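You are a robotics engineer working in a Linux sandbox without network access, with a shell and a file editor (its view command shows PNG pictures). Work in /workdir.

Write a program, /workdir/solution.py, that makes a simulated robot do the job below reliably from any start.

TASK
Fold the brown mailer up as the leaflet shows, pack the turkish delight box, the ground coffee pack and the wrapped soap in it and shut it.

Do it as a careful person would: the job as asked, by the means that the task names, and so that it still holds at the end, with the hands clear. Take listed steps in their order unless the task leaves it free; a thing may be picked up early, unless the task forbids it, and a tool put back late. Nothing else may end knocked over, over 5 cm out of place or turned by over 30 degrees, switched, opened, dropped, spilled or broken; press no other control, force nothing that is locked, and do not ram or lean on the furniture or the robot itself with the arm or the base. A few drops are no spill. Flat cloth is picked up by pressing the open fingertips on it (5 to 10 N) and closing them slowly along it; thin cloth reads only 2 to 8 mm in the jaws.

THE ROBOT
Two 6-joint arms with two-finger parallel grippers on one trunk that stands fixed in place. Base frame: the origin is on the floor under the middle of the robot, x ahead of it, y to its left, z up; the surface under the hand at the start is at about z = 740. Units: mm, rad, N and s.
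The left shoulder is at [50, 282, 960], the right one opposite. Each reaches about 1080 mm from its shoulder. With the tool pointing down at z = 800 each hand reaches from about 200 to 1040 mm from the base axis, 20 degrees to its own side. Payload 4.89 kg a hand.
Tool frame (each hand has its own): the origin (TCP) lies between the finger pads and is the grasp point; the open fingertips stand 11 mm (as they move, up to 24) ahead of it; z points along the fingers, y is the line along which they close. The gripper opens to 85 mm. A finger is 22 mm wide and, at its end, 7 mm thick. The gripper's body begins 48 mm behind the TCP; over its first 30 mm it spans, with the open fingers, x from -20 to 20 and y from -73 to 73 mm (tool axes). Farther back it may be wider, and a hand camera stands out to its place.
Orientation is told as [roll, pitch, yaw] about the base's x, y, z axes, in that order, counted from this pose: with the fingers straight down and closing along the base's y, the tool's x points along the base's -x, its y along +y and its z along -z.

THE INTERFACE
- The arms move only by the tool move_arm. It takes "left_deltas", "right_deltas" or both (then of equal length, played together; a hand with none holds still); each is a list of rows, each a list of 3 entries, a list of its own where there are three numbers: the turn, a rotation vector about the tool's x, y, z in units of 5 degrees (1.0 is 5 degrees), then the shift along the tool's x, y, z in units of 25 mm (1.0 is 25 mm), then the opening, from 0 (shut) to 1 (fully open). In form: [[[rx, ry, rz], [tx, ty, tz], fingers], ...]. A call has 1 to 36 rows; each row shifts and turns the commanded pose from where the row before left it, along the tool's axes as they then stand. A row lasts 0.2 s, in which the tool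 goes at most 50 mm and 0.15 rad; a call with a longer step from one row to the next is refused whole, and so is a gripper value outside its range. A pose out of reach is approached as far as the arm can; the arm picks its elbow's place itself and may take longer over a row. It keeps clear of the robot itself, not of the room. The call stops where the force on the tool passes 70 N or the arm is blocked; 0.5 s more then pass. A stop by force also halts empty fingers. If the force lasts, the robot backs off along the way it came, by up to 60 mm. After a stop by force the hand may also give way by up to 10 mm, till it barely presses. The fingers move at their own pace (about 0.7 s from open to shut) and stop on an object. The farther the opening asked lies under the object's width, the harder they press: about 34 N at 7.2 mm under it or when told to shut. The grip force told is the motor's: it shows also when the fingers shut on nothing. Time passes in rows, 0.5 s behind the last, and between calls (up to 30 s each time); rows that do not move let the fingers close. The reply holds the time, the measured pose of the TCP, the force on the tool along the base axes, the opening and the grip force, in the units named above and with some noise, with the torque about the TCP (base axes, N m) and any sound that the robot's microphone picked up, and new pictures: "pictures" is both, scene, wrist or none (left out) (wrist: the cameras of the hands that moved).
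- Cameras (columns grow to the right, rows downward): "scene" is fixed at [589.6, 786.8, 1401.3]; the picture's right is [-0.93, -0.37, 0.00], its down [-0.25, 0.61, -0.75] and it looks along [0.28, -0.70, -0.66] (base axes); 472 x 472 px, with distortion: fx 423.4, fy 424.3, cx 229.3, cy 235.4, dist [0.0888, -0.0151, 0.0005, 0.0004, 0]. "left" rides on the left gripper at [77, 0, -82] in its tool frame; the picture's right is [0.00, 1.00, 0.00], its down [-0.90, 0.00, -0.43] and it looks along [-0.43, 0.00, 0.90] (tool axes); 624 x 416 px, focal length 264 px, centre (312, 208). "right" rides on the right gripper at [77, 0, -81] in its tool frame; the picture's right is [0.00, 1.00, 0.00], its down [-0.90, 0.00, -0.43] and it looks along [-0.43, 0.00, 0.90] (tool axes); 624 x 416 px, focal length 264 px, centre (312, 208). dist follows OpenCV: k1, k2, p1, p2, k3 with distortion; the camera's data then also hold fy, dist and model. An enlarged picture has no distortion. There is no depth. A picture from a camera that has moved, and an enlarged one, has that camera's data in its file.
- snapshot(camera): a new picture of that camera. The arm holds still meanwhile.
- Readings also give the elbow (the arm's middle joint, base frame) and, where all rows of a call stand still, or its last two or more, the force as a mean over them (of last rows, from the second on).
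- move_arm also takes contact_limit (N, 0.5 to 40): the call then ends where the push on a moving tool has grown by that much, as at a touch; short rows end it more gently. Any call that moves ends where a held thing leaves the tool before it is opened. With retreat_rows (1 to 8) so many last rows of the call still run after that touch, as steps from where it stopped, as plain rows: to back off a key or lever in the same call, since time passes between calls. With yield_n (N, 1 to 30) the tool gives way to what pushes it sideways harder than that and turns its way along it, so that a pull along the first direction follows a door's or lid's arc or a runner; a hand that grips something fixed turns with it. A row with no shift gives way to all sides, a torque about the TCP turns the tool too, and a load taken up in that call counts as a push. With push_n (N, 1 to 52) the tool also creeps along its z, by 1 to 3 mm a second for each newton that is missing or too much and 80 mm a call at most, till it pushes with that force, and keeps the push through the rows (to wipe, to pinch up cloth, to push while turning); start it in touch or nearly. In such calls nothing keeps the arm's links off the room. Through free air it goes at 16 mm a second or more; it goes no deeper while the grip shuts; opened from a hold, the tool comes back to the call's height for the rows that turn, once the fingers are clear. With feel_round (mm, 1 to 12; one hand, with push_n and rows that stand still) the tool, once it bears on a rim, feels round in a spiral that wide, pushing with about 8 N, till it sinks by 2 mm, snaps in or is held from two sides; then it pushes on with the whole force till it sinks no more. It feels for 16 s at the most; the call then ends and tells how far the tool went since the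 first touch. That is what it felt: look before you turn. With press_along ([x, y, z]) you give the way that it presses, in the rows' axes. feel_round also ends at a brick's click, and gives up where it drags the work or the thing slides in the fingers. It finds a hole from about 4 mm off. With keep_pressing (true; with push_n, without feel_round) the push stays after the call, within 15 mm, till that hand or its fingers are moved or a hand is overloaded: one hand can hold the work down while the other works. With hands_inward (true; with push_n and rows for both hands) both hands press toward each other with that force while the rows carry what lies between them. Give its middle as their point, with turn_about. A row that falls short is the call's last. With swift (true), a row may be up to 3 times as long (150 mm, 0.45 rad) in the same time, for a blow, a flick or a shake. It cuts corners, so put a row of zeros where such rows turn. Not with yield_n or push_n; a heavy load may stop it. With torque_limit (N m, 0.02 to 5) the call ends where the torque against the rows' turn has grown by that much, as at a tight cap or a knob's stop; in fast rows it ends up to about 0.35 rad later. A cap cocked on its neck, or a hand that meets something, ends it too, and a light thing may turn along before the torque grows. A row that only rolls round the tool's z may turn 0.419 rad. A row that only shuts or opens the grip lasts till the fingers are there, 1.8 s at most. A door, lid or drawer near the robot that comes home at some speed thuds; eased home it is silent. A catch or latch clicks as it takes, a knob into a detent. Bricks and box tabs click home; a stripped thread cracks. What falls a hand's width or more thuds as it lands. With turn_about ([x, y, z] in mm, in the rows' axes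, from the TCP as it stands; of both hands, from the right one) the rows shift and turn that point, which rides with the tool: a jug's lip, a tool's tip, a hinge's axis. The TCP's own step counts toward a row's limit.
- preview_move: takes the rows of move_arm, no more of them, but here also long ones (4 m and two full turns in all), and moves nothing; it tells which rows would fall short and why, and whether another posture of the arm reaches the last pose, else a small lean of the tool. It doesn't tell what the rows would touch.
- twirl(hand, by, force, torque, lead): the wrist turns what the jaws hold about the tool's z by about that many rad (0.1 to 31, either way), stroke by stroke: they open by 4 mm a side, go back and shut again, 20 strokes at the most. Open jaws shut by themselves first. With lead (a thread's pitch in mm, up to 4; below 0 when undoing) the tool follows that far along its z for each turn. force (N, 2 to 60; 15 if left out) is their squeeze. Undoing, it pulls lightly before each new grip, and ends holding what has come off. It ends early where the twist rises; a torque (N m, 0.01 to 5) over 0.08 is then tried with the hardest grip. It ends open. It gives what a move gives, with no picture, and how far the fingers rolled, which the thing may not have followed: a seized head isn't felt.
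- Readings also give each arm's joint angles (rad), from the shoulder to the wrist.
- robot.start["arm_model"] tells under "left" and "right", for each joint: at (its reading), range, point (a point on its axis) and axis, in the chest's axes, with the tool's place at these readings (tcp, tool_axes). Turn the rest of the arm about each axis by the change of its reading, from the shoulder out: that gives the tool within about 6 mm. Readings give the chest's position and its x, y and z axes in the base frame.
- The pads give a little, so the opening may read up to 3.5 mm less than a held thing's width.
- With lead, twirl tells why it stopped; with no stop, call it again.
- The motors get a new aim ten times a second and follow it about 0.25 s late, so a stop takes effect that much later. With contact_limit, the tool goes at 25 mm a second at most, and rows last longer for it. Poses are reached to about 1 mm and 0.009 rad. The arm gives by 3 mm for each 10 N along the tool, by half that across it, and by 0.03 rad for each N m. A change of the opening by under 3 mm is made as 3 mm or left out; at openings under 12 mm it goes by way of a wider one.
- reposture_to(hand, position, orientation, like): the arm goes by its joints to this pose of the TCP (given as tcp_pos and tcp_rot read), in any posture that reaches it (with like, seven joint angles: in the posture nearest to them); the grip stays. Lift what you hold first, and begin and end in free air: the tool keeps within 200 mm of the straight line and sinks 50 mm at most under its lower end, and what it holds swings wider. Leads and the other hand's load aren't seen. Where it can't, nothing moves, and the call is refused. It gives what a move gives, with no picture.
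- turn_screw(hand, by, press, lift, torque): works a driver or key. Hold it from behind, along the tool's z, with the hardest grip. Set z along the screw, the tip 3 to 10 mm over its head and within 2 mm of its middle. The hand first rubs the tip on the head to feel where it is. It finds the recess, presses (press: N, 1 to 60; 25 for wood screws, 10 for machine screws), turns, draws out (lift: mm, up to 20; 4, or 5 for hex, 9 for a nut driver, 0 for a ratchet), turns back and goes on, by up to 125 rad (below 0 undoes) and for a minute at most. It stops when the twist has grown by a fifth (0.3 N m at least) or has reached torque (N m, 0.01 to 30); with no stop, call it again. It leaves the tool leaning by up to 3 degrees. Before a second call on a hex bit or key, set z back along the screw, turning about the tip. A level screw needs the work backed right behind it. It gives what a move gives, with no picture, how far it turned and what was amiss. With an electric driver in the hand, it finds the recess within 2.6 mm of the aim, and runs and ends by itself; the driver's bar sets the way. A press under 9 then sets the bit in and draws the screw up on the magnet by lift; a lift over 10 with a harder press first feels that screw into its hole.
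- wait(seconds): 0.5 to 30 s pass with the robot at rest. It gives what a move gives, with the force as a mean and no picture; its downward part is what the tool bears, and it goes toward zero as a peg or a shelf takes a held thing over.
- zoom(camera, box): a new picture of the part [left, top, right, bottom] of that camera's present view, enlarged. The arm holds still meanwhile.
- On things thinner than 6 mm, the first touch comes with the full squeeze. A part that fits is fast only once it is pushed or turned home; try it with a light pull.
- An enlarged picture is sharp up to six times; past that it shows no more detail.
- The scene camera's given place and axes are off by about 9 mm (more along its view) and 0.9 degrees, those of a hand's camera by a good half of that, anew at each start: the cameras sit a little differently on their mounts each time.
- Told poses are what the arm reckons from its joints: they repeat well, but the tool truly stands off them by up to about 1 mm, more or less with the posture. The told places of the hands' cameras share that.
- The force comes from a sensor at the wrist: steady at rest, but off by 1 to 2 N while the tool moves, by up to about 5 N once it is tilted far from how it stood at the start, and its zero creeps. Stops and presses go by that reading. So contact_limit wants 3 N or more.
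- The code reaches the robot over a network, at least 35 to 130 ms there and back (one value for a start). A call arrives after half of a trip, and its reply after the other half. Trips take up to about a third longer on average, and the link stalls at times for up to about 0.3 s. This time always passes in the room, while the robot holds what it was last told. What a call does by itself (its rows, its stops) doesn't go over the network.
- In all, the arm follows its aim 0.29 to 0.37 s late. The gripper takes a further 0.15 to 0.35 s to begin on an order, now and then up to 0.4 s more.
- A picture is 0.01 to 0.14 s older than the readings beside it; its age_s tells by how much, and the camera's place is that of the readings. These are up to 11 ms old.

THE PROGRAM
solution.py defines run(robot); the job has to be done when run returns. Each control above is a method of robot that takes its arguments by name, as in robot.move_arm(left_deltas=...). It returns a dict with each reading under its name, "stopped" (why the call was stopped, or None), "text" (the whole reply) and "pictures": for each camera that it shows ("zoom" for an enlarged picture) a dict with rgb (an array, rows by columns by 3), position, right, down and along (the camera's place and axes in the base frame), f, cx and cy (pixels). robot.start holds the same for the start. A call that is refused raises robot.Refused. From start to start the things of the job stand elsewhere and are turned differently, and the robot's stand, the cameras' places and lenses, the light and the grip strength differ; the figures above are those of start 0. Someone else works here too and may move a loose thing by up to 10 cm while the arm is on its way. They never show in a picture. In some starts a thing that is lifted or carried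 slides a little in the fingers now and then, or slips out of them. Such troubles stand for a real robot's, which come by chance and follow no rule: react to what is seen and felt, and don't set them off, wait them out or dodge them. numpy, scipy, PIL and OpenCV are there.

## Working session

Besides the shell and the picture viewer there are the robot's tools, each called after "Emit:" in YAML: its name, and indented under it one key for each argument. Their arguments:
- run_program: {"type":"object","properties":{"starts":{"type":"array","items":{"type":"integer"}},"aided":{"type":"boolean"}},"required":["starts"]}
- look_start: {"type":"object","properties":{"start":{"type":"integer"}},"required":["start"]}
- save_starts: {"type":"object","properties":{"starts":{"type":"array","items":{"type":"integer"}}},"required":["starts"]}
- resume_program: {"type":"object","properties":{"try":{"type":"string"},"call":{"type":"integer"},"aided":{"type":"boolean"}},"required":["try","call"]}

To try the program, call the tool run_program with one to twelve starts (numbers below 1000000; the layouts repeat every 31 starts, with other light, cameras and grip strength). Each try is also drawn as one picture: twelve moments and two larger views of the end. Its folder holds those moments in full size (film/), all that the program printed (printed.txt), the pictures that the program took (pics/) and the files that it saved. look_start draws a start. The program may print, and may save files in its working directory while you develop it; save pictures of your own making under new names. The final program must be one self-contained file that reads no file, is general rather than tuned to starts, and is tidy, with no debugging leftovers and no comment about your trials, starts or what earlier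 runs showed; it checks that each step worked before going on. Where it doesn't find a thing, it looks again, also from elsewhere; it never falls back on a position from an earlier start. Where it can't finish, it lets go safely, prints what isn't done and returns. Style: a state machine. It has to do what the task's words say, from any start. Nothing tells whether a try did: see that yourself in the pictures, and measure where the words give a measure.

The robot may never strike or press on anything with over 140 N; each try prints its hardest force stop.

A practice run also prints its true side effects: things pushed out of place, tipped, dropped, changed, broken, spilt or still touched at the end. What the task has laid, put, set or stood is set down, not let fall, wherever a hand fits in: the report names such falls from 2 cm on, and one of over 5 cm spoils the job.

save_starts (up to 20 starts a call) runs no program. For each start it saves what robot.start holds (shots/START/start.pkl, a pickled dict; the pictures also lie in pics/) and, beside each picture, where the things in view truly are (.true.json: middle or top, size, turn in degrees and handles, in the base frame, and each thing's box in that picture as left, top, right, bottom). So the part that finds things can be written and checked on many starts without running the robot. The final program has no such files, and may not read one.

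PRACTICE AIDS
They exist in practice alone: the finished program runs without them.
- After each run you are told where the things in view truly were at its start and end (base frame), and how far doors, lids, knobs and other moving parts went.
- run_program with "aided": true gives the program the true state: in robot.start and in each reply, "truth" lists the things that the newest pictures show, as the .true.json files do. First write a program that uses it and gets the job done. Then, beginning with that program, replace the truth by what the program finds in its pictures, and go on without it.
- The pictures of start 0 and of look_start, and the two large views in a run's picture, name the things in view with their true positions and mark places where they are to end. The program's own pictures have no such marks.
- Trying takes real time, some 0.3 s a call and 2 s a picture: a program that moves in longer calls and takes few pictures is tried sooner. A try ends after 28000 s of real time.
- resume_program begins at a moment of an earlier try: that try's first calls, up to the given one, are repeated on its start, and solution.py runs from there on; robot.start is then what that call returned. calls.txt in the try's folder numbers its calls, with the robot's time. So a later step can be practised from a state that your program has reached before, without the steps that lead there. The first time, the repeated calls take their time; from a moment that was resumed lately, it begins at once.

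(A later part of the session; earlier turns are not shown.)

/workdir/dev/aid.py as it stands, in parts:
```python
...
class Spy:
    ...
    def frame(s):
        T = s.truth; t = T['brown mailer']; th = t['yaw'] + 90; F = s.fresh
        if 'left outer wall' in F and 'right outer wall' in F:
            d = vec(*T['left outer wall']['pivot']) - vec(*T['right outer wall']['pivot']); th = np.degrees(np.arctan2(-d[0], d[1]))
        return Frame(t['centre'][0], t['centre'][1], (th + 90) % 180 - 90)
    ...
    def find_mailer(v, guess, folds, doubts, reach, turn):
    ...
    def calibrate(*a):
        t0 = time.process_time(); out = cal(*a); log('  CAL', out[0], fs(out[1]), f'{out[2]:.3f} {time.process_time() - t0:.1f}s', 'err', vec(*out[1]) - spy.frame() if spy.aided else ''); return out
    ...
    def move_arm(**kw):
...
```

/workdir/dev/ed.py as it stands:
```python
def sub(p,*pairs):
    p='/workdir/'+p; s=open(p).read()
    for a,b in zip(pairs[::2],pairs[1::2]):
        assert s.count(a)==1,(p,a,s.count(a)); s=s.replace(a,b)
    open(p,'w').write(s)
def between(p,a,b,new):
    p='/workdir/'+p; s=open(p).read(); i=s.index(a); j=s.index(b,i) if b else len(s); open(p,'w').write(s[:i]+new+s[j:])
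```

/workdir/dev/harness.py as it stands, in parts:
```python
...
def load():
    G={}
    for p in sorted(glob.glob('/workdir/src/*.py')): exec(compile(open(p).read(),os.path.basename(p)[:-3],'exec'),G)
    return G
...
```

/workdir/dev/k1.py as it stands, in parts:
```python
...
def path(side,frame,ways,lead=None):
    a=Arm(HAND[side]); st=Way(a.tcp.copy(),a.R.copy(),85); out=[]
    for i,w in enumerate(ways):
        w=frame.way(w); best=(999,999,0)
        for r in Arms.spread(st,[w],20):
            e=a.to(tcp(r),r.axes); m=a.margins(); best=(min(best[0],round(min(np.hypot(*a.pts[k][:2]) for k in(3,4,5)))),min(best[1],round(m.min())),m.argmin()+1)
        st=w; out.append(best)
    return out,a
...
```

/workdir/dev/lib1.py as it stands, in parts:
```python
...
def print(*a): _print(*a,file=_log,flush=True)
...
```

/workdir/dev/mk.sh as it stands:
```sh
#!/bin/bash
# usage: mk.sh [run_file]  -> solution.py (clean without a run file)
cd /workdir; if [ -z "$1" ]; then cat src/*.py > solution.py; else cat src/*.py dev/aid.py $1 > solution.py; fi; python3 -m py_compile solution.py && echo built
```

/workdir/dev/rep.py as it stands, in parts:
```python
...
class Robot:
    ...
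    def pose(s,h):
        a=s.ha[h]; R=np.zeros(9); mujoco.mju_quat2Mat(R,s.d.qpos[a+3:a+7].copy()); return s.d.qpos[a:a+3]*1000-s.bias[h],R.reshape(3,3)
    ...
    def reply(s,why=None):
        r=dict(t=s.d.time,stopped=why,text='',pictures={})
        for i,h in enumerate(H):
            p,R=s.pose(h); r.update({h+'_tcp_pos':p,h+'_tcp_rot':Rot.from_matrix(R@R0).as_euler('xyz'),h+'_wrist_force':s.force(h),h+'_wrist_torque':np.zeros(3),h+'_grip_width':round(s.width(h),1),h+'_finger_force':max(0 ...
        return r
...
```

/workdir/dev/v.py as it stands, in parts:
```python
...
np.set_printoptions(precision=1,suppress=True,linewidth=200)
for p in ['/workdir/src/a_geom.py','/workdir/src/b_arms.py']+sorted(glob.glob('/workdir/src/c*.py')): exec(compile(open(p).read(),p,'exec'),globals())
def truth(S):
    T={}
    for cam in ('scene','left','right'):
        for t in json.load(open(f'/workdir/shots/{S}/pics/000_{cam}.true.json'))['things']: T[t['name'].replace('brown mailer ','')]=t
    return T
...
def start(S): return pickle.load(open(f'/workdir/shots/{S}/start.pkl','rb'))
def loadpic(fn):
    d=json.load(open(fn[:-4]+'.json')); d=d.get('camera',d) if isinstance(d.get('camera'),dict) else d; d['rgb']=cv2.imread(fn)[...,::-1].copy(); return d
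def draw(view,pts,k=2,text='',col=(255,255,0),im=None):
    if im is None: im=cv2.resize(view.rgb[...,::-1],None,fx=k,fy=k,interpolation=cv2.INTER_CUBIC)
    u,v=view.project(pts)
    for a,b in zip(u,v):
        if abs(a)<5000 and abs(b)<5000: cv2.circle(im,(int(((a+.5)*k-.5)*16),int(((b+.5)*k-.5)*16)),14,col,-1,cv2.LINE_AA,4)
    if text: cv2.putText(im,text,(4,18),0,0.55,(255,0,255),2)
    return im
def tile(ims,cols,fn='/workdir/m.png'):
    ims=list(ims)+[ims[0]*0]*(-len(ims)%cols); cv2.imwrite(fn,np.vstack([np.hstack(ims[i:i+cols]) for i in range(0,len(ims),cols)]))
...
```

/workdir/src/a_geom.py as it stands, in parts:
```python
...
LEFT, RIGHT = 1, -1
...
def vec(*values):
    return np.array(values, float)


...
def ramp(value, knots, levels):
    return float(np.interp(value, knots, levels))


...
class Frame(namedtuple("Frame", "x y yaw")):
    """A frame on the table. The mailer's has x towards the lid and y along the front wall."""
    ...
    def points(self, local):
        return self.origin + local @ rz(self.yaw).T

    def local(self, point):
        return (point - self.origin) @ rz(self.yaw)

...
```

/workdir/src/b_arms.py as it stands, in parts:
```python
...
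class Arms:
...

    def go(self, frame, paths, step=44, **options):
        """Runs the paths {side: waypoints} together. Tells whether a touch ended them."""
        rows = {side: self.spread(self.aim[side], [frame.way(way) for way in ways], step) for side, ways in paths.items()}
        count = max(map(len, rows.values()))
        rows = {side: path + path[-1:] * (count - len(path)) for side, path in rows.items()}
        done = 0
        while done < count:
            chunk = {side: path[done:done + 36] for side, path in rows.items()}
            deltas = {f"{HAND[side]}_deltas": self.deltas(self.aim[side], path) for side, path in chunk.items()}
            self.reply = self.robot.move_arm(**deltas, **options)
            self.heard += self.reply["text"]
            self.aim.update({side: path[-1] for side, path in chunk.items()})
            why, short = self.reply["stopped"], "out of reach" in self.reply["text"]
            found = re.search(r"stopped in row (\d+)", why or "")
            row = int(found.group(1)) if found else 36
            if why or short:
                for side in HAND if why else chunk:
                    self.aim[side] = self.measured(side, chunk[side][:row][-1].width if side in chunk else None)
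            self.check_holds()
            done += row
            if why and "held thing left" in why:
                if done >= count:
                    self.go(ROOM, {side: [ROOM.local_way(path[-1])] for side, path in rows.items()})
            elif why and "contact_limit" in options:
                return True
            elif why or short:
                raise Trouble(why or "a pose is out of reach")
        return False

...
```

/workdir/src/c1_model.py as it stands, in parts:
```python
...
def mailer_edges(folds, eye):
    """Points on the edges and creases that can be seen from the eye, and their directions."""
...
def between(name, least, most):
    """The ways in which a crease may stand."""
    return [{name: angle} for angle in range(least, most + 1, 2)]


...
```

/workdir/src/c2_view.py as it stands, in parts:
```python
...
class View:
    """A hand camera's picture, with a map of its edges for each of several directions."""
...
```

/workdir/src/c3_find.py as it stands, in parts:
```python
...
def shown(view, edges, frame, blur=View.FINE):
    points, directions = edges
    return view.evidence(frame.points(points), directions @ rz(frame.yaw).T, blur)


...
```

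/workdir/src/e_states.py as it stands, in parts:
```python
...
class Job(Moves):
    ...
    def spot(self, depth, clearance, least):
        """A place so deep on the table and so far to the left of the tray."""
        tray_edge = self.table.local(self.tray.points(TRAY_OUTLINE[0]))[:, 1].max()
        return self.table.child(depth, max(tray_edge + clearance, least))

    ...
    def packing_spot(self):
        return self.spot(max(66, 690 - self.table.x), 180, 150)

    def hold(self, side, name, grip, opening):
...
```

```bash
cd /workdir && dev/mk.sh && cat dev/rows.py && python3 - <<'P'
import pickle,numpy as np
M=pickle.load(open('/workdir/shots/0/start.pkl','rb'))['arm_model']
np.set_printoptions(precision=2,suppress=True,linewidth=200)
for k,v in M['right'].items(): print(k,np.array(v))
P
python3 - <<'P'
exec(open('/workdir/dev/v.py').read())
import os
for S in range(31):
    if not os.path.exists(f'/workdir/shots/{S}'): continue
    T=truth(S); t=T['cream goods tray']; print(S,t['centre'][:2],t['yaw'],end=' | ')
P
```

```text
built
"""Records all rows of the job in the replica (in the mailer's frame) -> /tmp/rows.pkl"""
from harness import *
G,r,j=make('nom',None,verbose=0,mu_c=0.3); A=j.arms; rec=[]; state=['']
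dl=A.deltas
def deltas(start,rows):
    fr=sys._getframe(1); side=None
    while fr.f_code.co_name in('go','go2','view','settle','clicky','<dictcomp>'):
        side=side or fr.f_locals.get('side'); fr=fr.f_back
    rec.append((state[0],f'{fr.f_code.co_name}:{fr.f_lineno}',side,j.box and tuple(j.box),[(w.tip-w.axes[:,2]*G['tip_ahead'](w.width),w.axes) for w in rows])); return dl(start,rows)
A.deltas=deltas
st=G['State'].SURVEY
while st.name!='DONE':
    state[0]=st.name; st=getattr(j,st.name.lower())(); print(state[0],r.state(),r.report()[-150:],flush=True)
pickle.dump(dict(rec=rec,fold=tuple(j.folding_spot()),pack=tuple(j.packing_spot())),open('/tmp/rows.pkl','wb'))
at [0.18 0.3  0.   1.6  1.9  1.57 0.18]
range [[-2.97  2.97]
 [-1.66  1.95]
 [ 0.    0.  ]
 [ 0.03  2.86]
 [-1.15  4.76]
 [-2.97  2.97]
 [-3.05  3.05]]
point [[  60.  -420.     0. ]
 [  35.3 -284.2    0. ]
 [  35.3 -284.2    0. ]
 [ 183.3 -390.5  405.7]
 [ 547.6 -324.2  277. ]
 [ 524.8 -199.2  277. ]
 [ 623.1 -181.5  176.8]]
axis [[ 0.    0.    1.  ]
 [-0.18  0.98  0.  ]
 [ 0.    0.    0.  ]
 [-0.18  0.98  0.  ]
 [ 0.18 -0.98  0.  ]
 [-0.98 -0.18  0.  ]
 [-0.   -0.   -1.  ]]
slides [False False False False False False False]
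tcp [ 622.9 -181.7   34.8]
tool_axes [[-1.  0.  0.]
 [ 0.  1. -0.]
 [-0. -0. -1.]]
0 [770.0, -165.0] -90.0 | 1 [770.0, -115.0] -90.0 | 2 [866.0, -65.0] -92.0 | 3 [870.0, -65.0] -90.0 | 4 [804.0, -139.0] 3.0 | 5 [749.0, -177.0] -85.0 | 6 [714.0, -209.0] 88.0 | 7 [748.0, -176.0] 9.0 | 8 [770.0, -165.0] -90.0 | 9 [812.0, -156.0] -98.0 | 10 [782.0, -224.0] -7.0 | 11 [770.0, -215.0] -90.0 | 12 [770.0, -165.0] -90.0 | 13 [770.0, -165.0] -90.0 | 14 [770.0, -165.0] -90.0 | 15 [770.0, -165.0] -90.0 | 16 [770.0, -165.0] -90.0 | 17 [770.0, -165.0] -90.0 | Traceback (most recent call last):
  File "<stdin>", line 5, in <module>
KeyError: 'cream goods tray'
```

```bash
cd /workdir/dev && (time python3 rows.py 2>&1 | tail -20 | cut -c1-200); cat > lim2.py <<'P'
"""Reach slack (mm) of the recorded rows for other places of the mailer."""
import sys; from kin import *
D=pickle.load(open('/tmp/rows.pkl','rb')); H={1:'left',-1:'right'}
def slack(a,e):
    L1,L2=425.,392.; d=lambda q:np.sqrt(L1**2+L2**2+2*L1*L2*np.cos(q))
    return d(0.03)-d(a.q[2])-(e*300 if e>0.004 else 0)
edge,fy,py=map(float,sys.argv[1:4]); lim=float(sys.argv[4]); res={}
arms={s:Arm(h) for s,h in H.items()}
for st,who,side,box,rows in D['rec']:
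    if st=='SURVEY' or who.startswith('drag'): sh=np.zeros(3)
    else:
        near_pack=abs(box[1]-D['pack'][1])<40 and st in('PACK','CREASE_TUCK','SHUT')
        sh=np.array([max(690,edge+66)-D['pack'][0] if near_pack else edge+62-D['fold'][0],(py-D['pack'][1]) if near_pack else (fy-D['fold'][1]),0])
        if who.split(':')[0] in('find_goods','grasp','pick'): sh=np.array([edge-575,py-140,0])
    a=arms[side]
    for p,R in rows:
        if a.q[2]<0.3: a.q[2]=0.3
        e=a.to(p+sh,R); k=(st,who,H[side]); res[k]=min(res.get(k,999),slack(a,e))
print(D['fold'],D['pack'])
for k,r in res.items():
    if r<lim: print(*k,round(r))
P
python3 lim2.py 675 315 250 60
```

```text
SURVEY (751.0,225.0,-0.0) th36.0 tilt0  
RAISE_BACK (637.1,234.8,0.0) th-0.1 tilt0 BW=35 
STAND_BACK (636.5,236.0,-0.0) th0.6 tilt0 BW=103 LID=4 LBE=-41 RBE=-41 
STAND_FRONT (641.2,235.9,-0.0) th1.9 tilt0 FW=102 BW=102 LID=3 LFE=-41 LBE=-40 RFE=-41 RBE=-40 
FOLD_EARS (637.1,234.8,-0.0) th-0.1 tilt0 FW=90 BW=92 LID=3 LFE=88 LBE=88 RFE=-40 RBE=-39 
FOLD_EARS (637.2,235.0,-0.0) th0.0 tilt0 FW=90 BW=92 LID=3 LFE=86 LBE=87 RFE=88 RBE=88 
ROLL_SIDES (637.0,236.9,0.6) th-0.1 tilt0 FW=90 BW=91 LID=3 LFE=85 LBE=86 LOW=2 RFE=90 RBE=90 ROW=90 RWT=92 RIW=88 RLW=9 
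ROLL_SIDES (637.1,236.7,-0.0) th-0.1 tilt0 FW=90 BW=89 LID=3 LFE=90 LBE=90 LOW=90 LWT=92 LIW=87 LLW=6 RFE=90 RBE=90 ROW=90 RWT=89 RIW=90 RLW=9 
PACK (689.9,149.6,-0.0) th0.0 tilt0 FW=91 BW=90 LID=3 LFE=90 LBE=90 LOW=90 LWT=91 LIW=89 LLW=6 RFE=90 RBE=90 ROW=90 RWT=89 RIW=91 RLW=9 
PACK (689.8,149.2,-0.0) th0.0 tilt0 FW=92 BW=90 LID=3 LFE=90 LBE=90 LOW=90 LWT=90 LIW=89 LLW=6 RFE=90 RBE=90 ROW=90 RWT=89 RIW=91 RLW=9 
PACK (689.8,149.2,-0.0) th0.0 tilt0 FW=92 BW=90 LID=3 LFE=90 LBE=90 LOW=90 LWT=90 LIW=90 LLW=6 RFE=90 RBE=90 ROW=90 RWT=88 RIW=91 RLW=9 
CREASE_TUCK (678.9,141.2,-0.0) th6.3 tilt0 FW=92 BW=88 TF=64 LFE=90 LBE=90 LOW=90 LWT=89 LIW=90 LLW=6 RFE=90 RBE=90 ROW=90 RWT=88 RIW=91 RLW=14 
SHUT (677.6,141.6,-0.0) th6.7 tilt0 FW=86 BW=92 LID=90 TF=89 LFE=90 LBE=90 LOW=90 LWT=89 LIW=91 LLW=88 RFE=90 RBE=90 ROW=90 RWT=88 RIW=92 RLW=88 
(np.float64(637.0), np.float64(235.0), 0) (np.float64(690.0), np.float64(150.0), 0)
RAISE_BACK bend_back_wall:119 left 46
RAISE_BACK swing:116 right 10
RAISE_BACK bend_back_wall:121 left 36
RAISE_BACK park:79 left 49
STAND_BACK push_back_wall:142 left 31
STAND_FRONT bend_front_wall:152 right 40
STAND_FRONT flatten:129 right 58
FOLD_EARS look:66 right 33
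FOLD_EARS pinch:84 right 44
FOLD_EARS push_ear:173 left 43
FOLD_EARS push_ear:173 right 18
FOLD_EARS push_ear:174 right 44
FOLD_EARS push_ear:175 right 52
ROLL_SIDES right_back_wall:181 right 41
ROLL_SIDES lock_side:212 right 14
ROLL_SIDES seat_side:220 right 60
ROLL_SIDES look:66 right 37
ROLL_SIDES pinch:84 right 48
PACK grasp:225 right 11
PACK grasp:228 right 13
PACK grasp:229 right 14
PACK grasp:235 right 15
PACK pick:241 right 14
PACK lay:258 right -2
PACK lay:259 right -2
PACK release:268 right 3
PACK look:66 right 32
CREASE_TUCK push_tuck:238 left 20
SHUT enter_wings:244 right 56
SHUT take_lid:255 right 36
SHUT take_lid:256 right 41
SHUT press_lid:264 left 47
SHUT press_lid:276 left 46
real	1m0.956s
user	1m1.059s
sys	0m0.058s
```

```bash
cd /workdir; for s in $(seq 0 30); do f=$(ls -d runs/0[12]*_start$s 2>/dev/null | while read d; do grep -l TABLE $d/log.txt 2>/dev/null; done | tail -1); [ -n "$f" ] && echo "$s $(grep -m1 TABLE $f) $(grep -m1 TRAY $f | sed 's/.*) (//')"; done | tr -s ' ' | paste - - | cut -c1-200
```

```text
1 TABLE (580.1,0.0,0.1) [770.0, -115.0, 747.0], -90.0)	2 TABLE (677.1,0.0,-0.1) [866.0, -65.0, 747.0], -92.0)
3 TABLE (670.7,0.0,-1.2) [870.0, -65.0, 747.0], -90.0)	4 TABLE (577.5,0.0,-2.4) [804.0, -139.0, 747.0], 3.0)
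5 TABLE (576.3,0.0,-0.4) [749.0, -177.0, 747.0], -85.0)	6 TABLE (579.0,0.0,-0.2) [714.0, -209.0, 747.0], 88.0)
7 TABLE (582.0,0.0,0.0) [748.0, -176.0, 747.0], 9.0)	8 TABLE (576.9,0.0,-2.0) [770.0, -165.0, 747.0], -90.0)
9 TABLE (625.7,0.0,-0.5) [812.0, -156.0, 747.0], -98.0)	10 TABLE (628.6,0.0,-0.5) [782.0, -224.0, 747.0], -7.0)
11 TABLE (577.9,0.0,-2.7) [770.0, -215.0, 747.0], -90.0)	12 TABLE (572.7,0.0,-0.7) [770.0, -165.0, 747.0], -90.0)
13 TABLE (580.0,0.0,-0.2) [770.0, -165.0, 747.0], -90.0)	14 TABLE (577.6,0.0,-0.6) [770.0, -165.0, 747.0], -90.0)
15 TABLE (579.7,0.0,-0.4) [770.0, -165.0, 747.0], -90.0)	16 TABLE (576.8,0.0,0.1) [770.0, -165.0, 747.0], -90.0)
17 TABLE (574.6,0.0,-0.5) [770.0, -165.0, 747.0], -90.0)	18 TABLE (578.6,0.0,0.1) [770.0, -165.0, 747.0], -90.0)
19 TABLE (576.9,0.0,-0.2) [718.0, -101.0, 747.0], -93.0)	20 TABLE (631.0,0.0,0.4) [784.0, -234.0, 747.0], -82.0)
21 TABLE (579.1,0.0,0.3) [770.0, -215.0, 747.0], -90.0)	22 TABLE (575.4,0.0,-0.2) [770.0, -165.0, 747.0], -90.0)
23 TABLE (627.5,0.0,-0.4) [820.0, -165.0, 747.0], -90.0)	24 TABLE (575.0,0.0,-0.4) [770.0, -215.0, 747.0], -90.0)
25 TABLE (630.9,0.0,0.2) [820.0, -215.0, 747.0], -90.0)	26 TABLE (576.9,0.0,-0.1) [770.0, -215.0, 747.0], -90.0)
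27 TABLE (577.4,0.0,-0.4) [735.0, -159.0, 747.0], 4.0)	28 TABLE (579.6,0.0,0.5) [770.0, -65.0, 747.0], -90.0)
29 TABLE (578.6,0.0,0.1) [770.0, -162.0, 747.0], -89.0)	30 TABLE (581.0,0.0,0.7) [733.0, -198.0, 747.0], -91.0)
```

```bash
cd /workdir && cat > solution.py <<'P'
def run(robot):
    def mv(rows):
        r = robot.move_arm(right_deltas=rows); print(r['right_tcp_pos'], r['stopped'], [l for l in r['text'].split('\n') if 'reach' in l])
    fwd = lambda d: [[0, 0, 0], [-d / 25, 0, 0], 1]
    print(robot.start['right_tcp_pos'])
    mv([fwd(40)] * 7)
    mv([fwd(10)] * 14 + [fwd(-10)] * 14)
    mv([fwd(10)] * 14)
    mv([fwd(-10)] * 14)
P
cd dev; for a in "675 315 215" ; do python3 lim2.py $a 45 | grep -E 'PACK|CREASE|SHUT'; done
```

```text
PACK grasp:225 right 26
PACK grasp:228 right 29
PACK grasp:229 right 29
PACK grasp:235 right 31
PACK pick:241 right 30
PACK lay:258 right 22
PACK lay:259 right 22
PACK release:268 right 28
CREASE_TUCK push_tuck:238 left 15
SHUT press_lid:264 left 44
SHUT press_lid:276 left 44
```

Emit:
resume_program:
  try: "031_start34"
  call: 1

```text
start 34: the program ran to its end; ended at 10 s after 4 calls; force stops 0; side effects: none; picture: runs/034_start34/film.png
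truly, at the start (base frame, mm): brown mailer middle [802.0, 314.0, 741.0], turned -97.0 degrees; turkish delight box middle [810.0, -20.0, 755.0], turned -90.0 degrees; brown mailer inside top [805.0, 314.0, 743.0], turned -97.0 degrees; ground coffee pack middle [875.0, -115.0, 754.0], turned -90.0 degrees; wrapped soap middle [935.0, -15.0, 754.0], turned -90.0 degrees; brown mailer front wall middle [710.0, 326.0, 741.0], turned to 0.0 degrees (shut 90.0, open 0.0); brown mailer right front ear middle [695.0, 205.0, 741.0], turned to -0.0 degrees (shut 90.0, open 0.0); brown mailer left front ear middle [726.0, 447.0, 741.0], turned to -0.0 degrees (shut 90.0, open 0.0); cream goods tray middle [870.0, -65.0, 747.0], turned -90.0 degrees; brown mailer right outer wall middle [785.0, 185.0, 741.0], turned to 0.0 degrees (shut 90.0, open 0.0); brown mailer left outer wall middle [818.0, 443.0, 741.0], turned to 0.0 degrees (shut 90.0, open 0.0); brown mailer right wall top middle [781.0, 151.0, 741.0], turned to 0.0 degrees (shut 90.0, open 0.0); brown mailer right inner wall middle [776.0, 117.0, 741.0], turned to 0.0 degrees (shut 90.0, open 0.0)
truly, at the end (base frame, mm): brown mailer middle [802.0, 314.0, 741.0], turned -97.0 degrees; turkish delight box middle [810.0, -20.0, 755.0], turned -90.0 degrees; brown mailer inside top [805.0, 314.0, 743.0], turned -97.0 degrees; ground coffee pack middle [875.0, -115.0, 754.0], turned -90.0 degrees; wrapped soap middle [935.0, -15.0, 754.0], turned -90.0 degrees; brown mailer front wall middle [710.0, 326.0, 741.0], turned to 0.0 degrees (shut 90.0, open 0.0); cream goods tray middle [870.0, -65.0, 747.0], turned -90.0 degrees; brown mailer right front ear middle [695.0, 205.0, 741.0], turned to -0.0 degrees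 (shut 90.0, open 0.0); brown mailer left front ear middle [726.0, 447.0, 741.0], turned to -0.0 degrees (shut 90.0, open 0.0); orange napkin middle [1119.0, -267.0, 758.0], its own corners [[1127.0, -248.0, 741.0], [1221.0, -293.0, 741.0], [1031.0, -257.0, 780.0], [983.0, -253.0, 741.0]], 22% lying open; brown mailer right outer wall middle [785.0, 185.0, 741.0], turned to 0.0 degrees (shut 90.0, open 0.0); brown mailer right wall top middle [781.0, 151.0, 741.0], turned to 0.0 degrees (shut 90.0, open 0.0); brown mailer left outer wall middle [818.0, 443.0, 741.0], turned to 0.0 degrees (shut 90.0, open 0.0)
truly, parts that move: brown mailer front wall turns from 90 (shut) to 0 (open) degrees: 0 at the start, 0 to 0 on the way, 0 at the end; brown mailer right front ear turns from 90 (shut) to 0 (open) degrees: -0 at the start, -0 to -0 on the way, -0 at the end; brown mailer left front ear turns from 90 (shut) to 0 (open) degrees: -0 at the start, -0 to -0 on the way, -0 at the end; brown mailer right outer wall turns from 90 (shut) to 0 (open) degrees: 0 at the start, 0 to 0 on the way, 0 at the end; brown mailer left outer wall turns from 90 (shut) to 0 (open) degrees: 0 at the start, 0 to 0 on the way, 0 at the end; brown mailer right wall top turns from 90 (shut) to 0 (open) degrees: 0 at the start, 0 to 0 on the way, 0 at the end; brown mailer right inner wall turns from 90 (shut) to 0 (open) degrees: 0 at the start, 0 to 0 on the way, 0 at the end
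[560.0, -300.3, 1011.2]
[839.6, -300.0, 1011.2] None []
[925.6, -300.8, 1010.5] None ['right hand out of reach, approached as far as the arm can: row 9 (row 9: joint 3 at its end (1 is at the shoulder); short by 5.0 mm and 0.0 rad)']
[926.8, -300.7, 1010.0] None ['right hand out of reach, approached as far as the arm can: row 1 (row 1: joint 3 at its end (1 is at the shoulder); short by 9.0 mm and 0.0 rad)']
[786.6, -300.3, 1009.7] None []
```

```bash
cd /workdir && python3 - <<'P'
exec(open('dev/ed.py').read())
sub('src/b_arms.py',
'''            why, short = self.reply["stopped"], "out of reach" in self.reply["text"]
            found = re.search(r"stopped in row (\\d+)", why or "")
            row = int(found.group(1)) if found else 36
''','''            why, short = self.reply["stopped"], self.shortfall()
            found = re.search(r"(?:stopped in|the arm can:) row (\\d+)", (why or "") + self.reply["text"])
            row = int(found.group(1)) if found else 36
''',
'''            elif why or short:
''','''            elif why or short > 12:
''',
'''    def go(self, frame, paths, step=44, **options):
''','''    def shortfall(self):
        """By about how many mm the last move fell short of a pose."""
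        gaps = re.findall(r"short by ([\\d.]+) mm and ([\\d.]+) rad", self.reply["text"])
        unknown = np.inf if "out of reach" in self.reply["text"] else 0
        return max((1 + float(shift) + 150 * float(turn) for shift, turn in gaps), default=unknown)

    def go(self, frame, paths, step=44, **options):
''')
sub('src/e_states.py',
'''        return self.spot(max(66, 690 - self.table.x), 180, 150)
''','''        """On a far table the mailer keeps closer to the tray, so that the right hand still reaches into it."""
        return self.spot(max(63, 690 - self.table.x), ramp(self.table.x, (635, 668), (180, 150)), 150)
''')
P
for r in 031_start33 031_start35; do echo $r; python3 - $r <<'P'
import sys,glob,json
r=sys.argv[1]; C=[l.split() for l in open(f'/workdir/runs/{r}/calls.txt')]; S=[c for c in C if c[-1]=='snapshot']
F=sorted(f for f in glob.glob(f'/workdir/runs/{r}/pics/*t.png') if '/000_' not in f)
print(len(S),len(F)); print(' '.join(f"{c[0]}@{float(c[1]):.0f}={f.split('/')[-1][:-4]}" for c,f in zip(S[::-1],F[::-1]))[:1900])
P
done
```

```text
031_start33
54 54
287@626=332_left 268@570=311_left 266@568=309_left 257@548=300_right 254@543=296_right 249@529=291_left 244@523=286_right 241@519=283_right 239@515=280_right 233@502=274_left 228@491=269_right 226@490=267_right 221@478=261_left 216@472=256_right 213@468=253_right 211@464=251_right 209@461=248_right 207@459=246_right 199@442=238_left 194@435=232_right 191@431=229_right 189@427=227_right 186@422=224_right 181@409=218_left 176@401=213_right 173@397=210_right 171@391=207_right 153@345=187_left 148@334=181_right 132@295=163_right 121@271=151_right 116@260=145_left 112@252=141_left 106@238=134_left 101@227=128_right 97@218=123_left 91@207=116_left 86@196=110_right 82@187=106_left 71@162=092_left 66@150=086_right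 63@146=083_left 47@104=061_left 37@78=048_left 29@59=037_left 23@45=029_left 19@37=024_left 16@31=020_right 14@26=017_right 12@23=015_right 9@17=011_left 7@14=008_left 5@12=006_left 3@3=003_left
031_start35
45 45
263@559=307_left 244@506=287_left 238@494=280_right 230@478=272_right 222@462=263_right 214@446=254_right 204@423=243_left 202@420=241_left 193@401=231_right 190@397=228_right 185@386=223_left 180@378=217_right 177@374=214_right 175@369=212_right 172@366=209_right 167@354=203_left 162@346=198_right 159@342=194_right 157@337=192_right 154@332=189_right 149@320=183_left 144@314=178_right 141@310=175_right 139@306=172_right 121@262=152_left 116@251=146_right 100@214=127_right 90@194=116_right 85@183=110_left 81@175=105_left 70@151=091_left 65@141=085_right 62@136=082_left 46@98=060_left 36@73=047_left 29@56=037_left 23@43=029_left 19@34=024_left 16@29=020_right 14@24=017_right 12@21=015_right 9@16=010_left 7@13=008_left 5@11=006_left 3@3=003_left
```

```bash
cd /workdir && python3 - <<'P'
exec(open('dev/v.py').read())
def im(r,n):
    i=cv2.imread(f'runs/{r}/pics/{n}.png'); cv2.putText(i,n,(4,18),0,0.6,(255,0,255),2); return i
tile([im('031_start33',n) for n in ('092_left','106_left','123_left','141_left')],2)
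P
```

```text
(no output)
```

View /workdir/m.png

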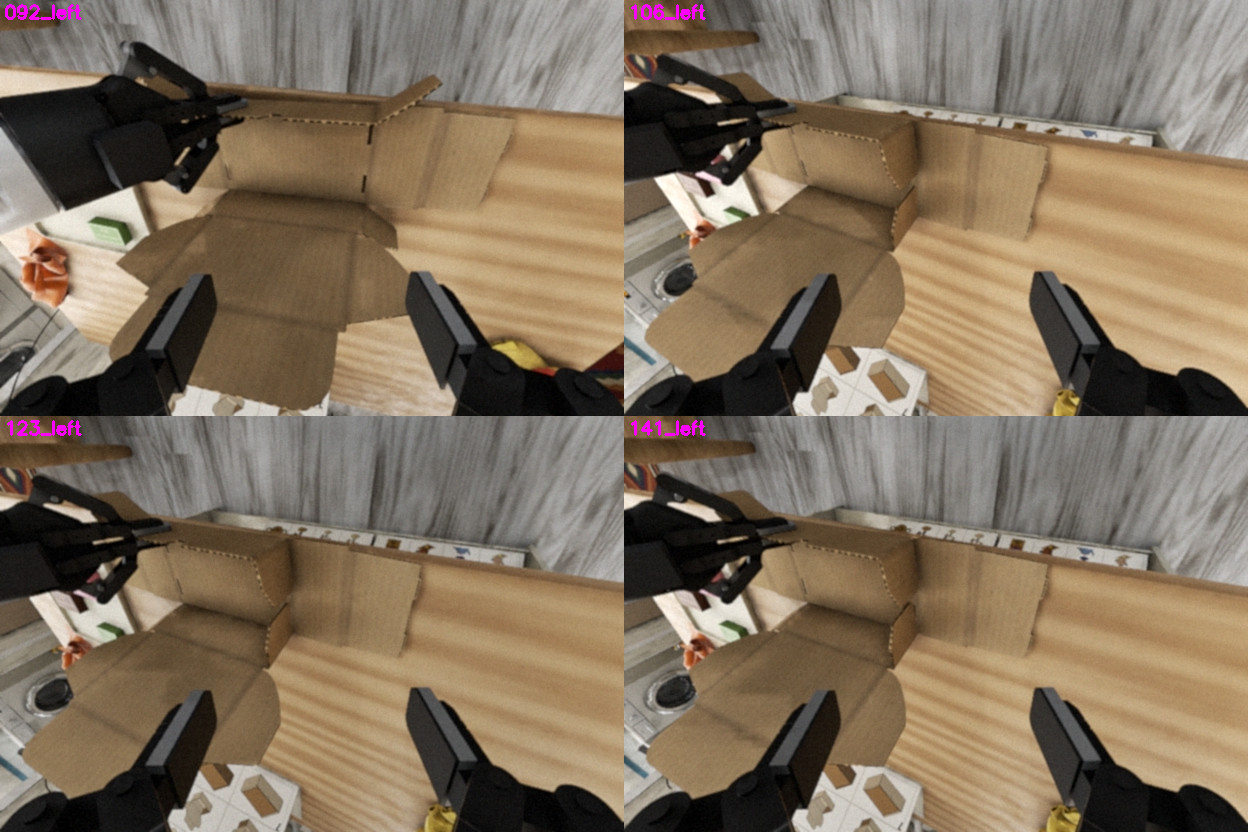

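```bash
cd /workdir && cat > dev/off.py <<'P'
"""Offline: calibration of a clean run from its pictures."""
exec(open('/workdir/dev/v.py').read())
def pics(run): return sorted(f for f in glob.glob(f'/workdir/runs/{run}/pics/*t.png') if '/000_' not in f)
def calib(run):
    F=pics(run); v0=View(loadpic(F[0])); s=find_mailer(v0,Frame(770,260,0),{},(),170,60)
    lefts=[View(loadpic(f)) for f in F[1:4]]; rights=[View(loadpic(f)) for f in F[4:6]]
    l,fr,_=calibrate(lefts,[],s.frame); r,fr,sc=calibrate(rights,lefts,fr)
    return {LEFT:l,RIGHT:r}
def vw(run,name,M): return View(loadpic(f'/workdir/runs/{run}/pics/{name}.png'),M[LEFT if 'left' in name else RIGHT])
def show(v,s,k=1): return draw(v,s.frame.points(mailer_edges(s.folds,s.frame.local(v.eye))[0]),k)
P
python3 - <<'P'
exec(open('dev/off.py').read())
run='031_start33'; M=calib(run); print(M); ims=[]
for n in ('106_left','123_left','141_left'):
    v=vw(run,n,M); side=LEFT
    folds={'back':91,'front':90,('front ear',1):85,('back ear',1):85,('front ear',-1):-37,('back ear',-1):-37}
    ears=[between((name, side), -45, -21) + between((name, side), 21, 105) for name in ('front ear','back ear')]
    s=find_mailer(v,Frame(739,315,0),folds,(between('back',70,100),*ears),12,5); print(n,vec(*s.frame),{k:round(x) for k,x in s.folds.items()},round(s.score,3)); ims.append(show(v,s,2)[100:700,100:900])
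    for o in ears:
        print(' '.join(f"{list(a.values())[0]}:{shown(v,mailer_edges({**s.folds,**a},s.frame.local(v.eye)),s.frame,View.MEDIUM).sum():.1f}" for a in o[::2]))
tile(ims[:2],2)
P
```

```text
{1: array([ 1.3, -6.2,  0.4, -1.6, -5.5, -6.5]), -1: array([ 0.8, -0.7, -3.5, -2.9, -7.3,  3.6])}
106_left [737.7 311.9  -0.4] {'back': 80, 'front': 90, ('front ear', 1): 83, ('back ear', 1): 60, ('front ear', -1): -37, ('back ear', -1): -37} 0.129
-45:149.6 -41:149.6 -37:150.3 -33:150.9 -29:150.3 -25:149.7 -21:150.0 23:146.7 27:147.0 31:147.2 35:147.4 39:147.5 43:147.8 47:147.8 51:147.9 55:148.0 59:147.6 63:147.2 67:148.2 71:149.3 75:150.9 79:152.6 83:153.5 87:151.9 91:150.5 95:150.3 99:149.9 103:149.7
-45:148.1 -41:147.9 -37:147.8 -33:147.7 -29:147.9 -25:148.2 -21:148.6 23:148.3 27:148.3 31:148.4 35:148.6 39:148.6 43:148.7 47:149.1 51:150.2 55:151.9 59:153.6 63:152.4 67:150.0 71:149.3 75:148.4 79:150.1 83:153.6 87:153.8 91:152.2 95:150.3 99:149.2 103:148.7
123_left [738.6 312.6   0.3] {'back': 80, 'front': 90, ('front ear', 1): 83, ('back ear', 1): 59, ('front ear', -1): -37, ('back ear', -1): -37} 0.123
-45:143.4 -41:144.2 -37:145.0 -33:144.6 -29:144.4 -25:143.7 -21:144.1 23:141.1 27:141.5 31:141.5 35:141.3 39:141.4 43:141.8 47:142.0 51:141.9 55:142.0 59:141.6 63:141.3 67:142.4 71:143.1 75:144.4 79:146.6 83:147.4 87:146.2 91:144.6 95:143.8 99:143.7 103:143.8
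-45:141.7 -41:141.7 -37:141.7 -33:141.7 -29:141.8 -25:142.0 -21:142.4 23:141.5 27:141.5 31:141.5 35:141.7 39:142.0 43:142.3 47:142.8 51:144.0 55:145.6 59:147.5 63:146.1 67:143.5 71:142.8 75:142.9 79:143.0 83:145.4 87:146.7 91:146.4 95:144.7 99:143.4 103:143.0
141_left [738.6 313.    0.9] {'back': 80, 'front': 90, ('front ear', 1): 84, ('back ear', 1): 89, ('front ear', -1): -37, ('back ear', -1): -37} 0.124
-45:145.1 -41:145.8 -37:146.3 -33:146.4 -29:146.5 -25:145.8 -21:145.6 23:143.7 27:143.7 31:143.8 35:143.6 39:143.7 43:144.0 47:144.0 51:143.8 55:144.0 59:143.7 63:143.6 67:145.1 71:145.7 75:146.1 79:147.9 83:149.1 87:148.2 91:146.4 95:145.7 99:145.8 103:146.0
-45:144.1 -41:143.9 -37:143.9 -33:144.0 -29:144.2 -25:144.4 -21:144.8 23:143.3 27:143.4 31:143.4 35:143.6 39:143.7 43:143.9 47:144.4 51:145.9 55:148.0 59:149.3 63:148.2 67:146.2 71:145.6 75:145.3 79:145.1 83:146.5 87:148.5 91:149.5 95:148.8 99:146.7 103:145.4
```

View /workdir/m.png

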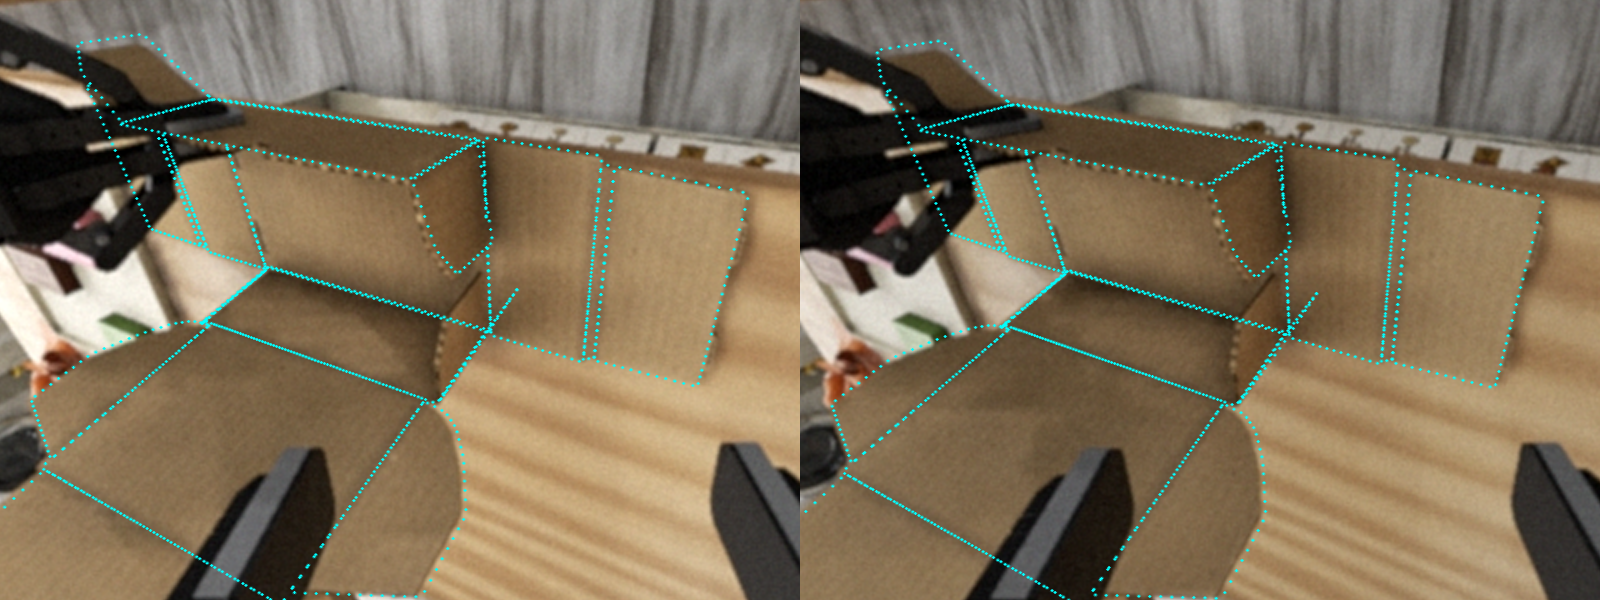

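```bash
cd /workdir && sed -n '200,264p' runs/031_start35/calls.txt | awk '{printf "%s:%s%s ", $1,$2,($4=="snapshot"?"S":"")}'; python3 - <<'P'
exec(open('dev/v.py').read())
def im(r,n):
    i=cv2.imread(f'runs/{r}/pics/{n}.png'); cv2.putText(i,n,(4,18),0,0.6,(255,0,255),2); return i
tile([im('031_start35',n) for n in ('241_left','243_left','254_right','263_right','272_right','280_right')],2)
P
```

```text
200:418.9 201:420.3 202:420.4S 203:422.6 204:422.7S 205:425.3 206:427.1 207:429.5 208:432.1 209:435.3 210:438.1 211:441.2 212:443.8 213:446.2 214:446.3S 215:448.9 216:451.1 217:453.6 218:455.9 219:458.2 220:460.6 221:462.4 222:462.5S 223:465.1 224:467.5 225:470.0 226:472.7 227:474.9 228:476.5 229:478.1 230:478.2S 231:480.6 232:483.1 233:485.5 234:487.9 235:490.1 236:491.7 237:494.2 238:494.2S 239:496.8 240:499.2 241:501.7 242:504.5 243:506.1 244:506.2S 245:508.7 246:511.2 247:513.6 248:516.2 249:521.9 250:524.6 251:528.6 252:532.7 253:534.1 254:537.4 255:541.0 256:542.8 257:544.8 258:547.4 259:550.0 260:552.9 261:556.9 262:558.6 263:558.6S 264:560.8 
```

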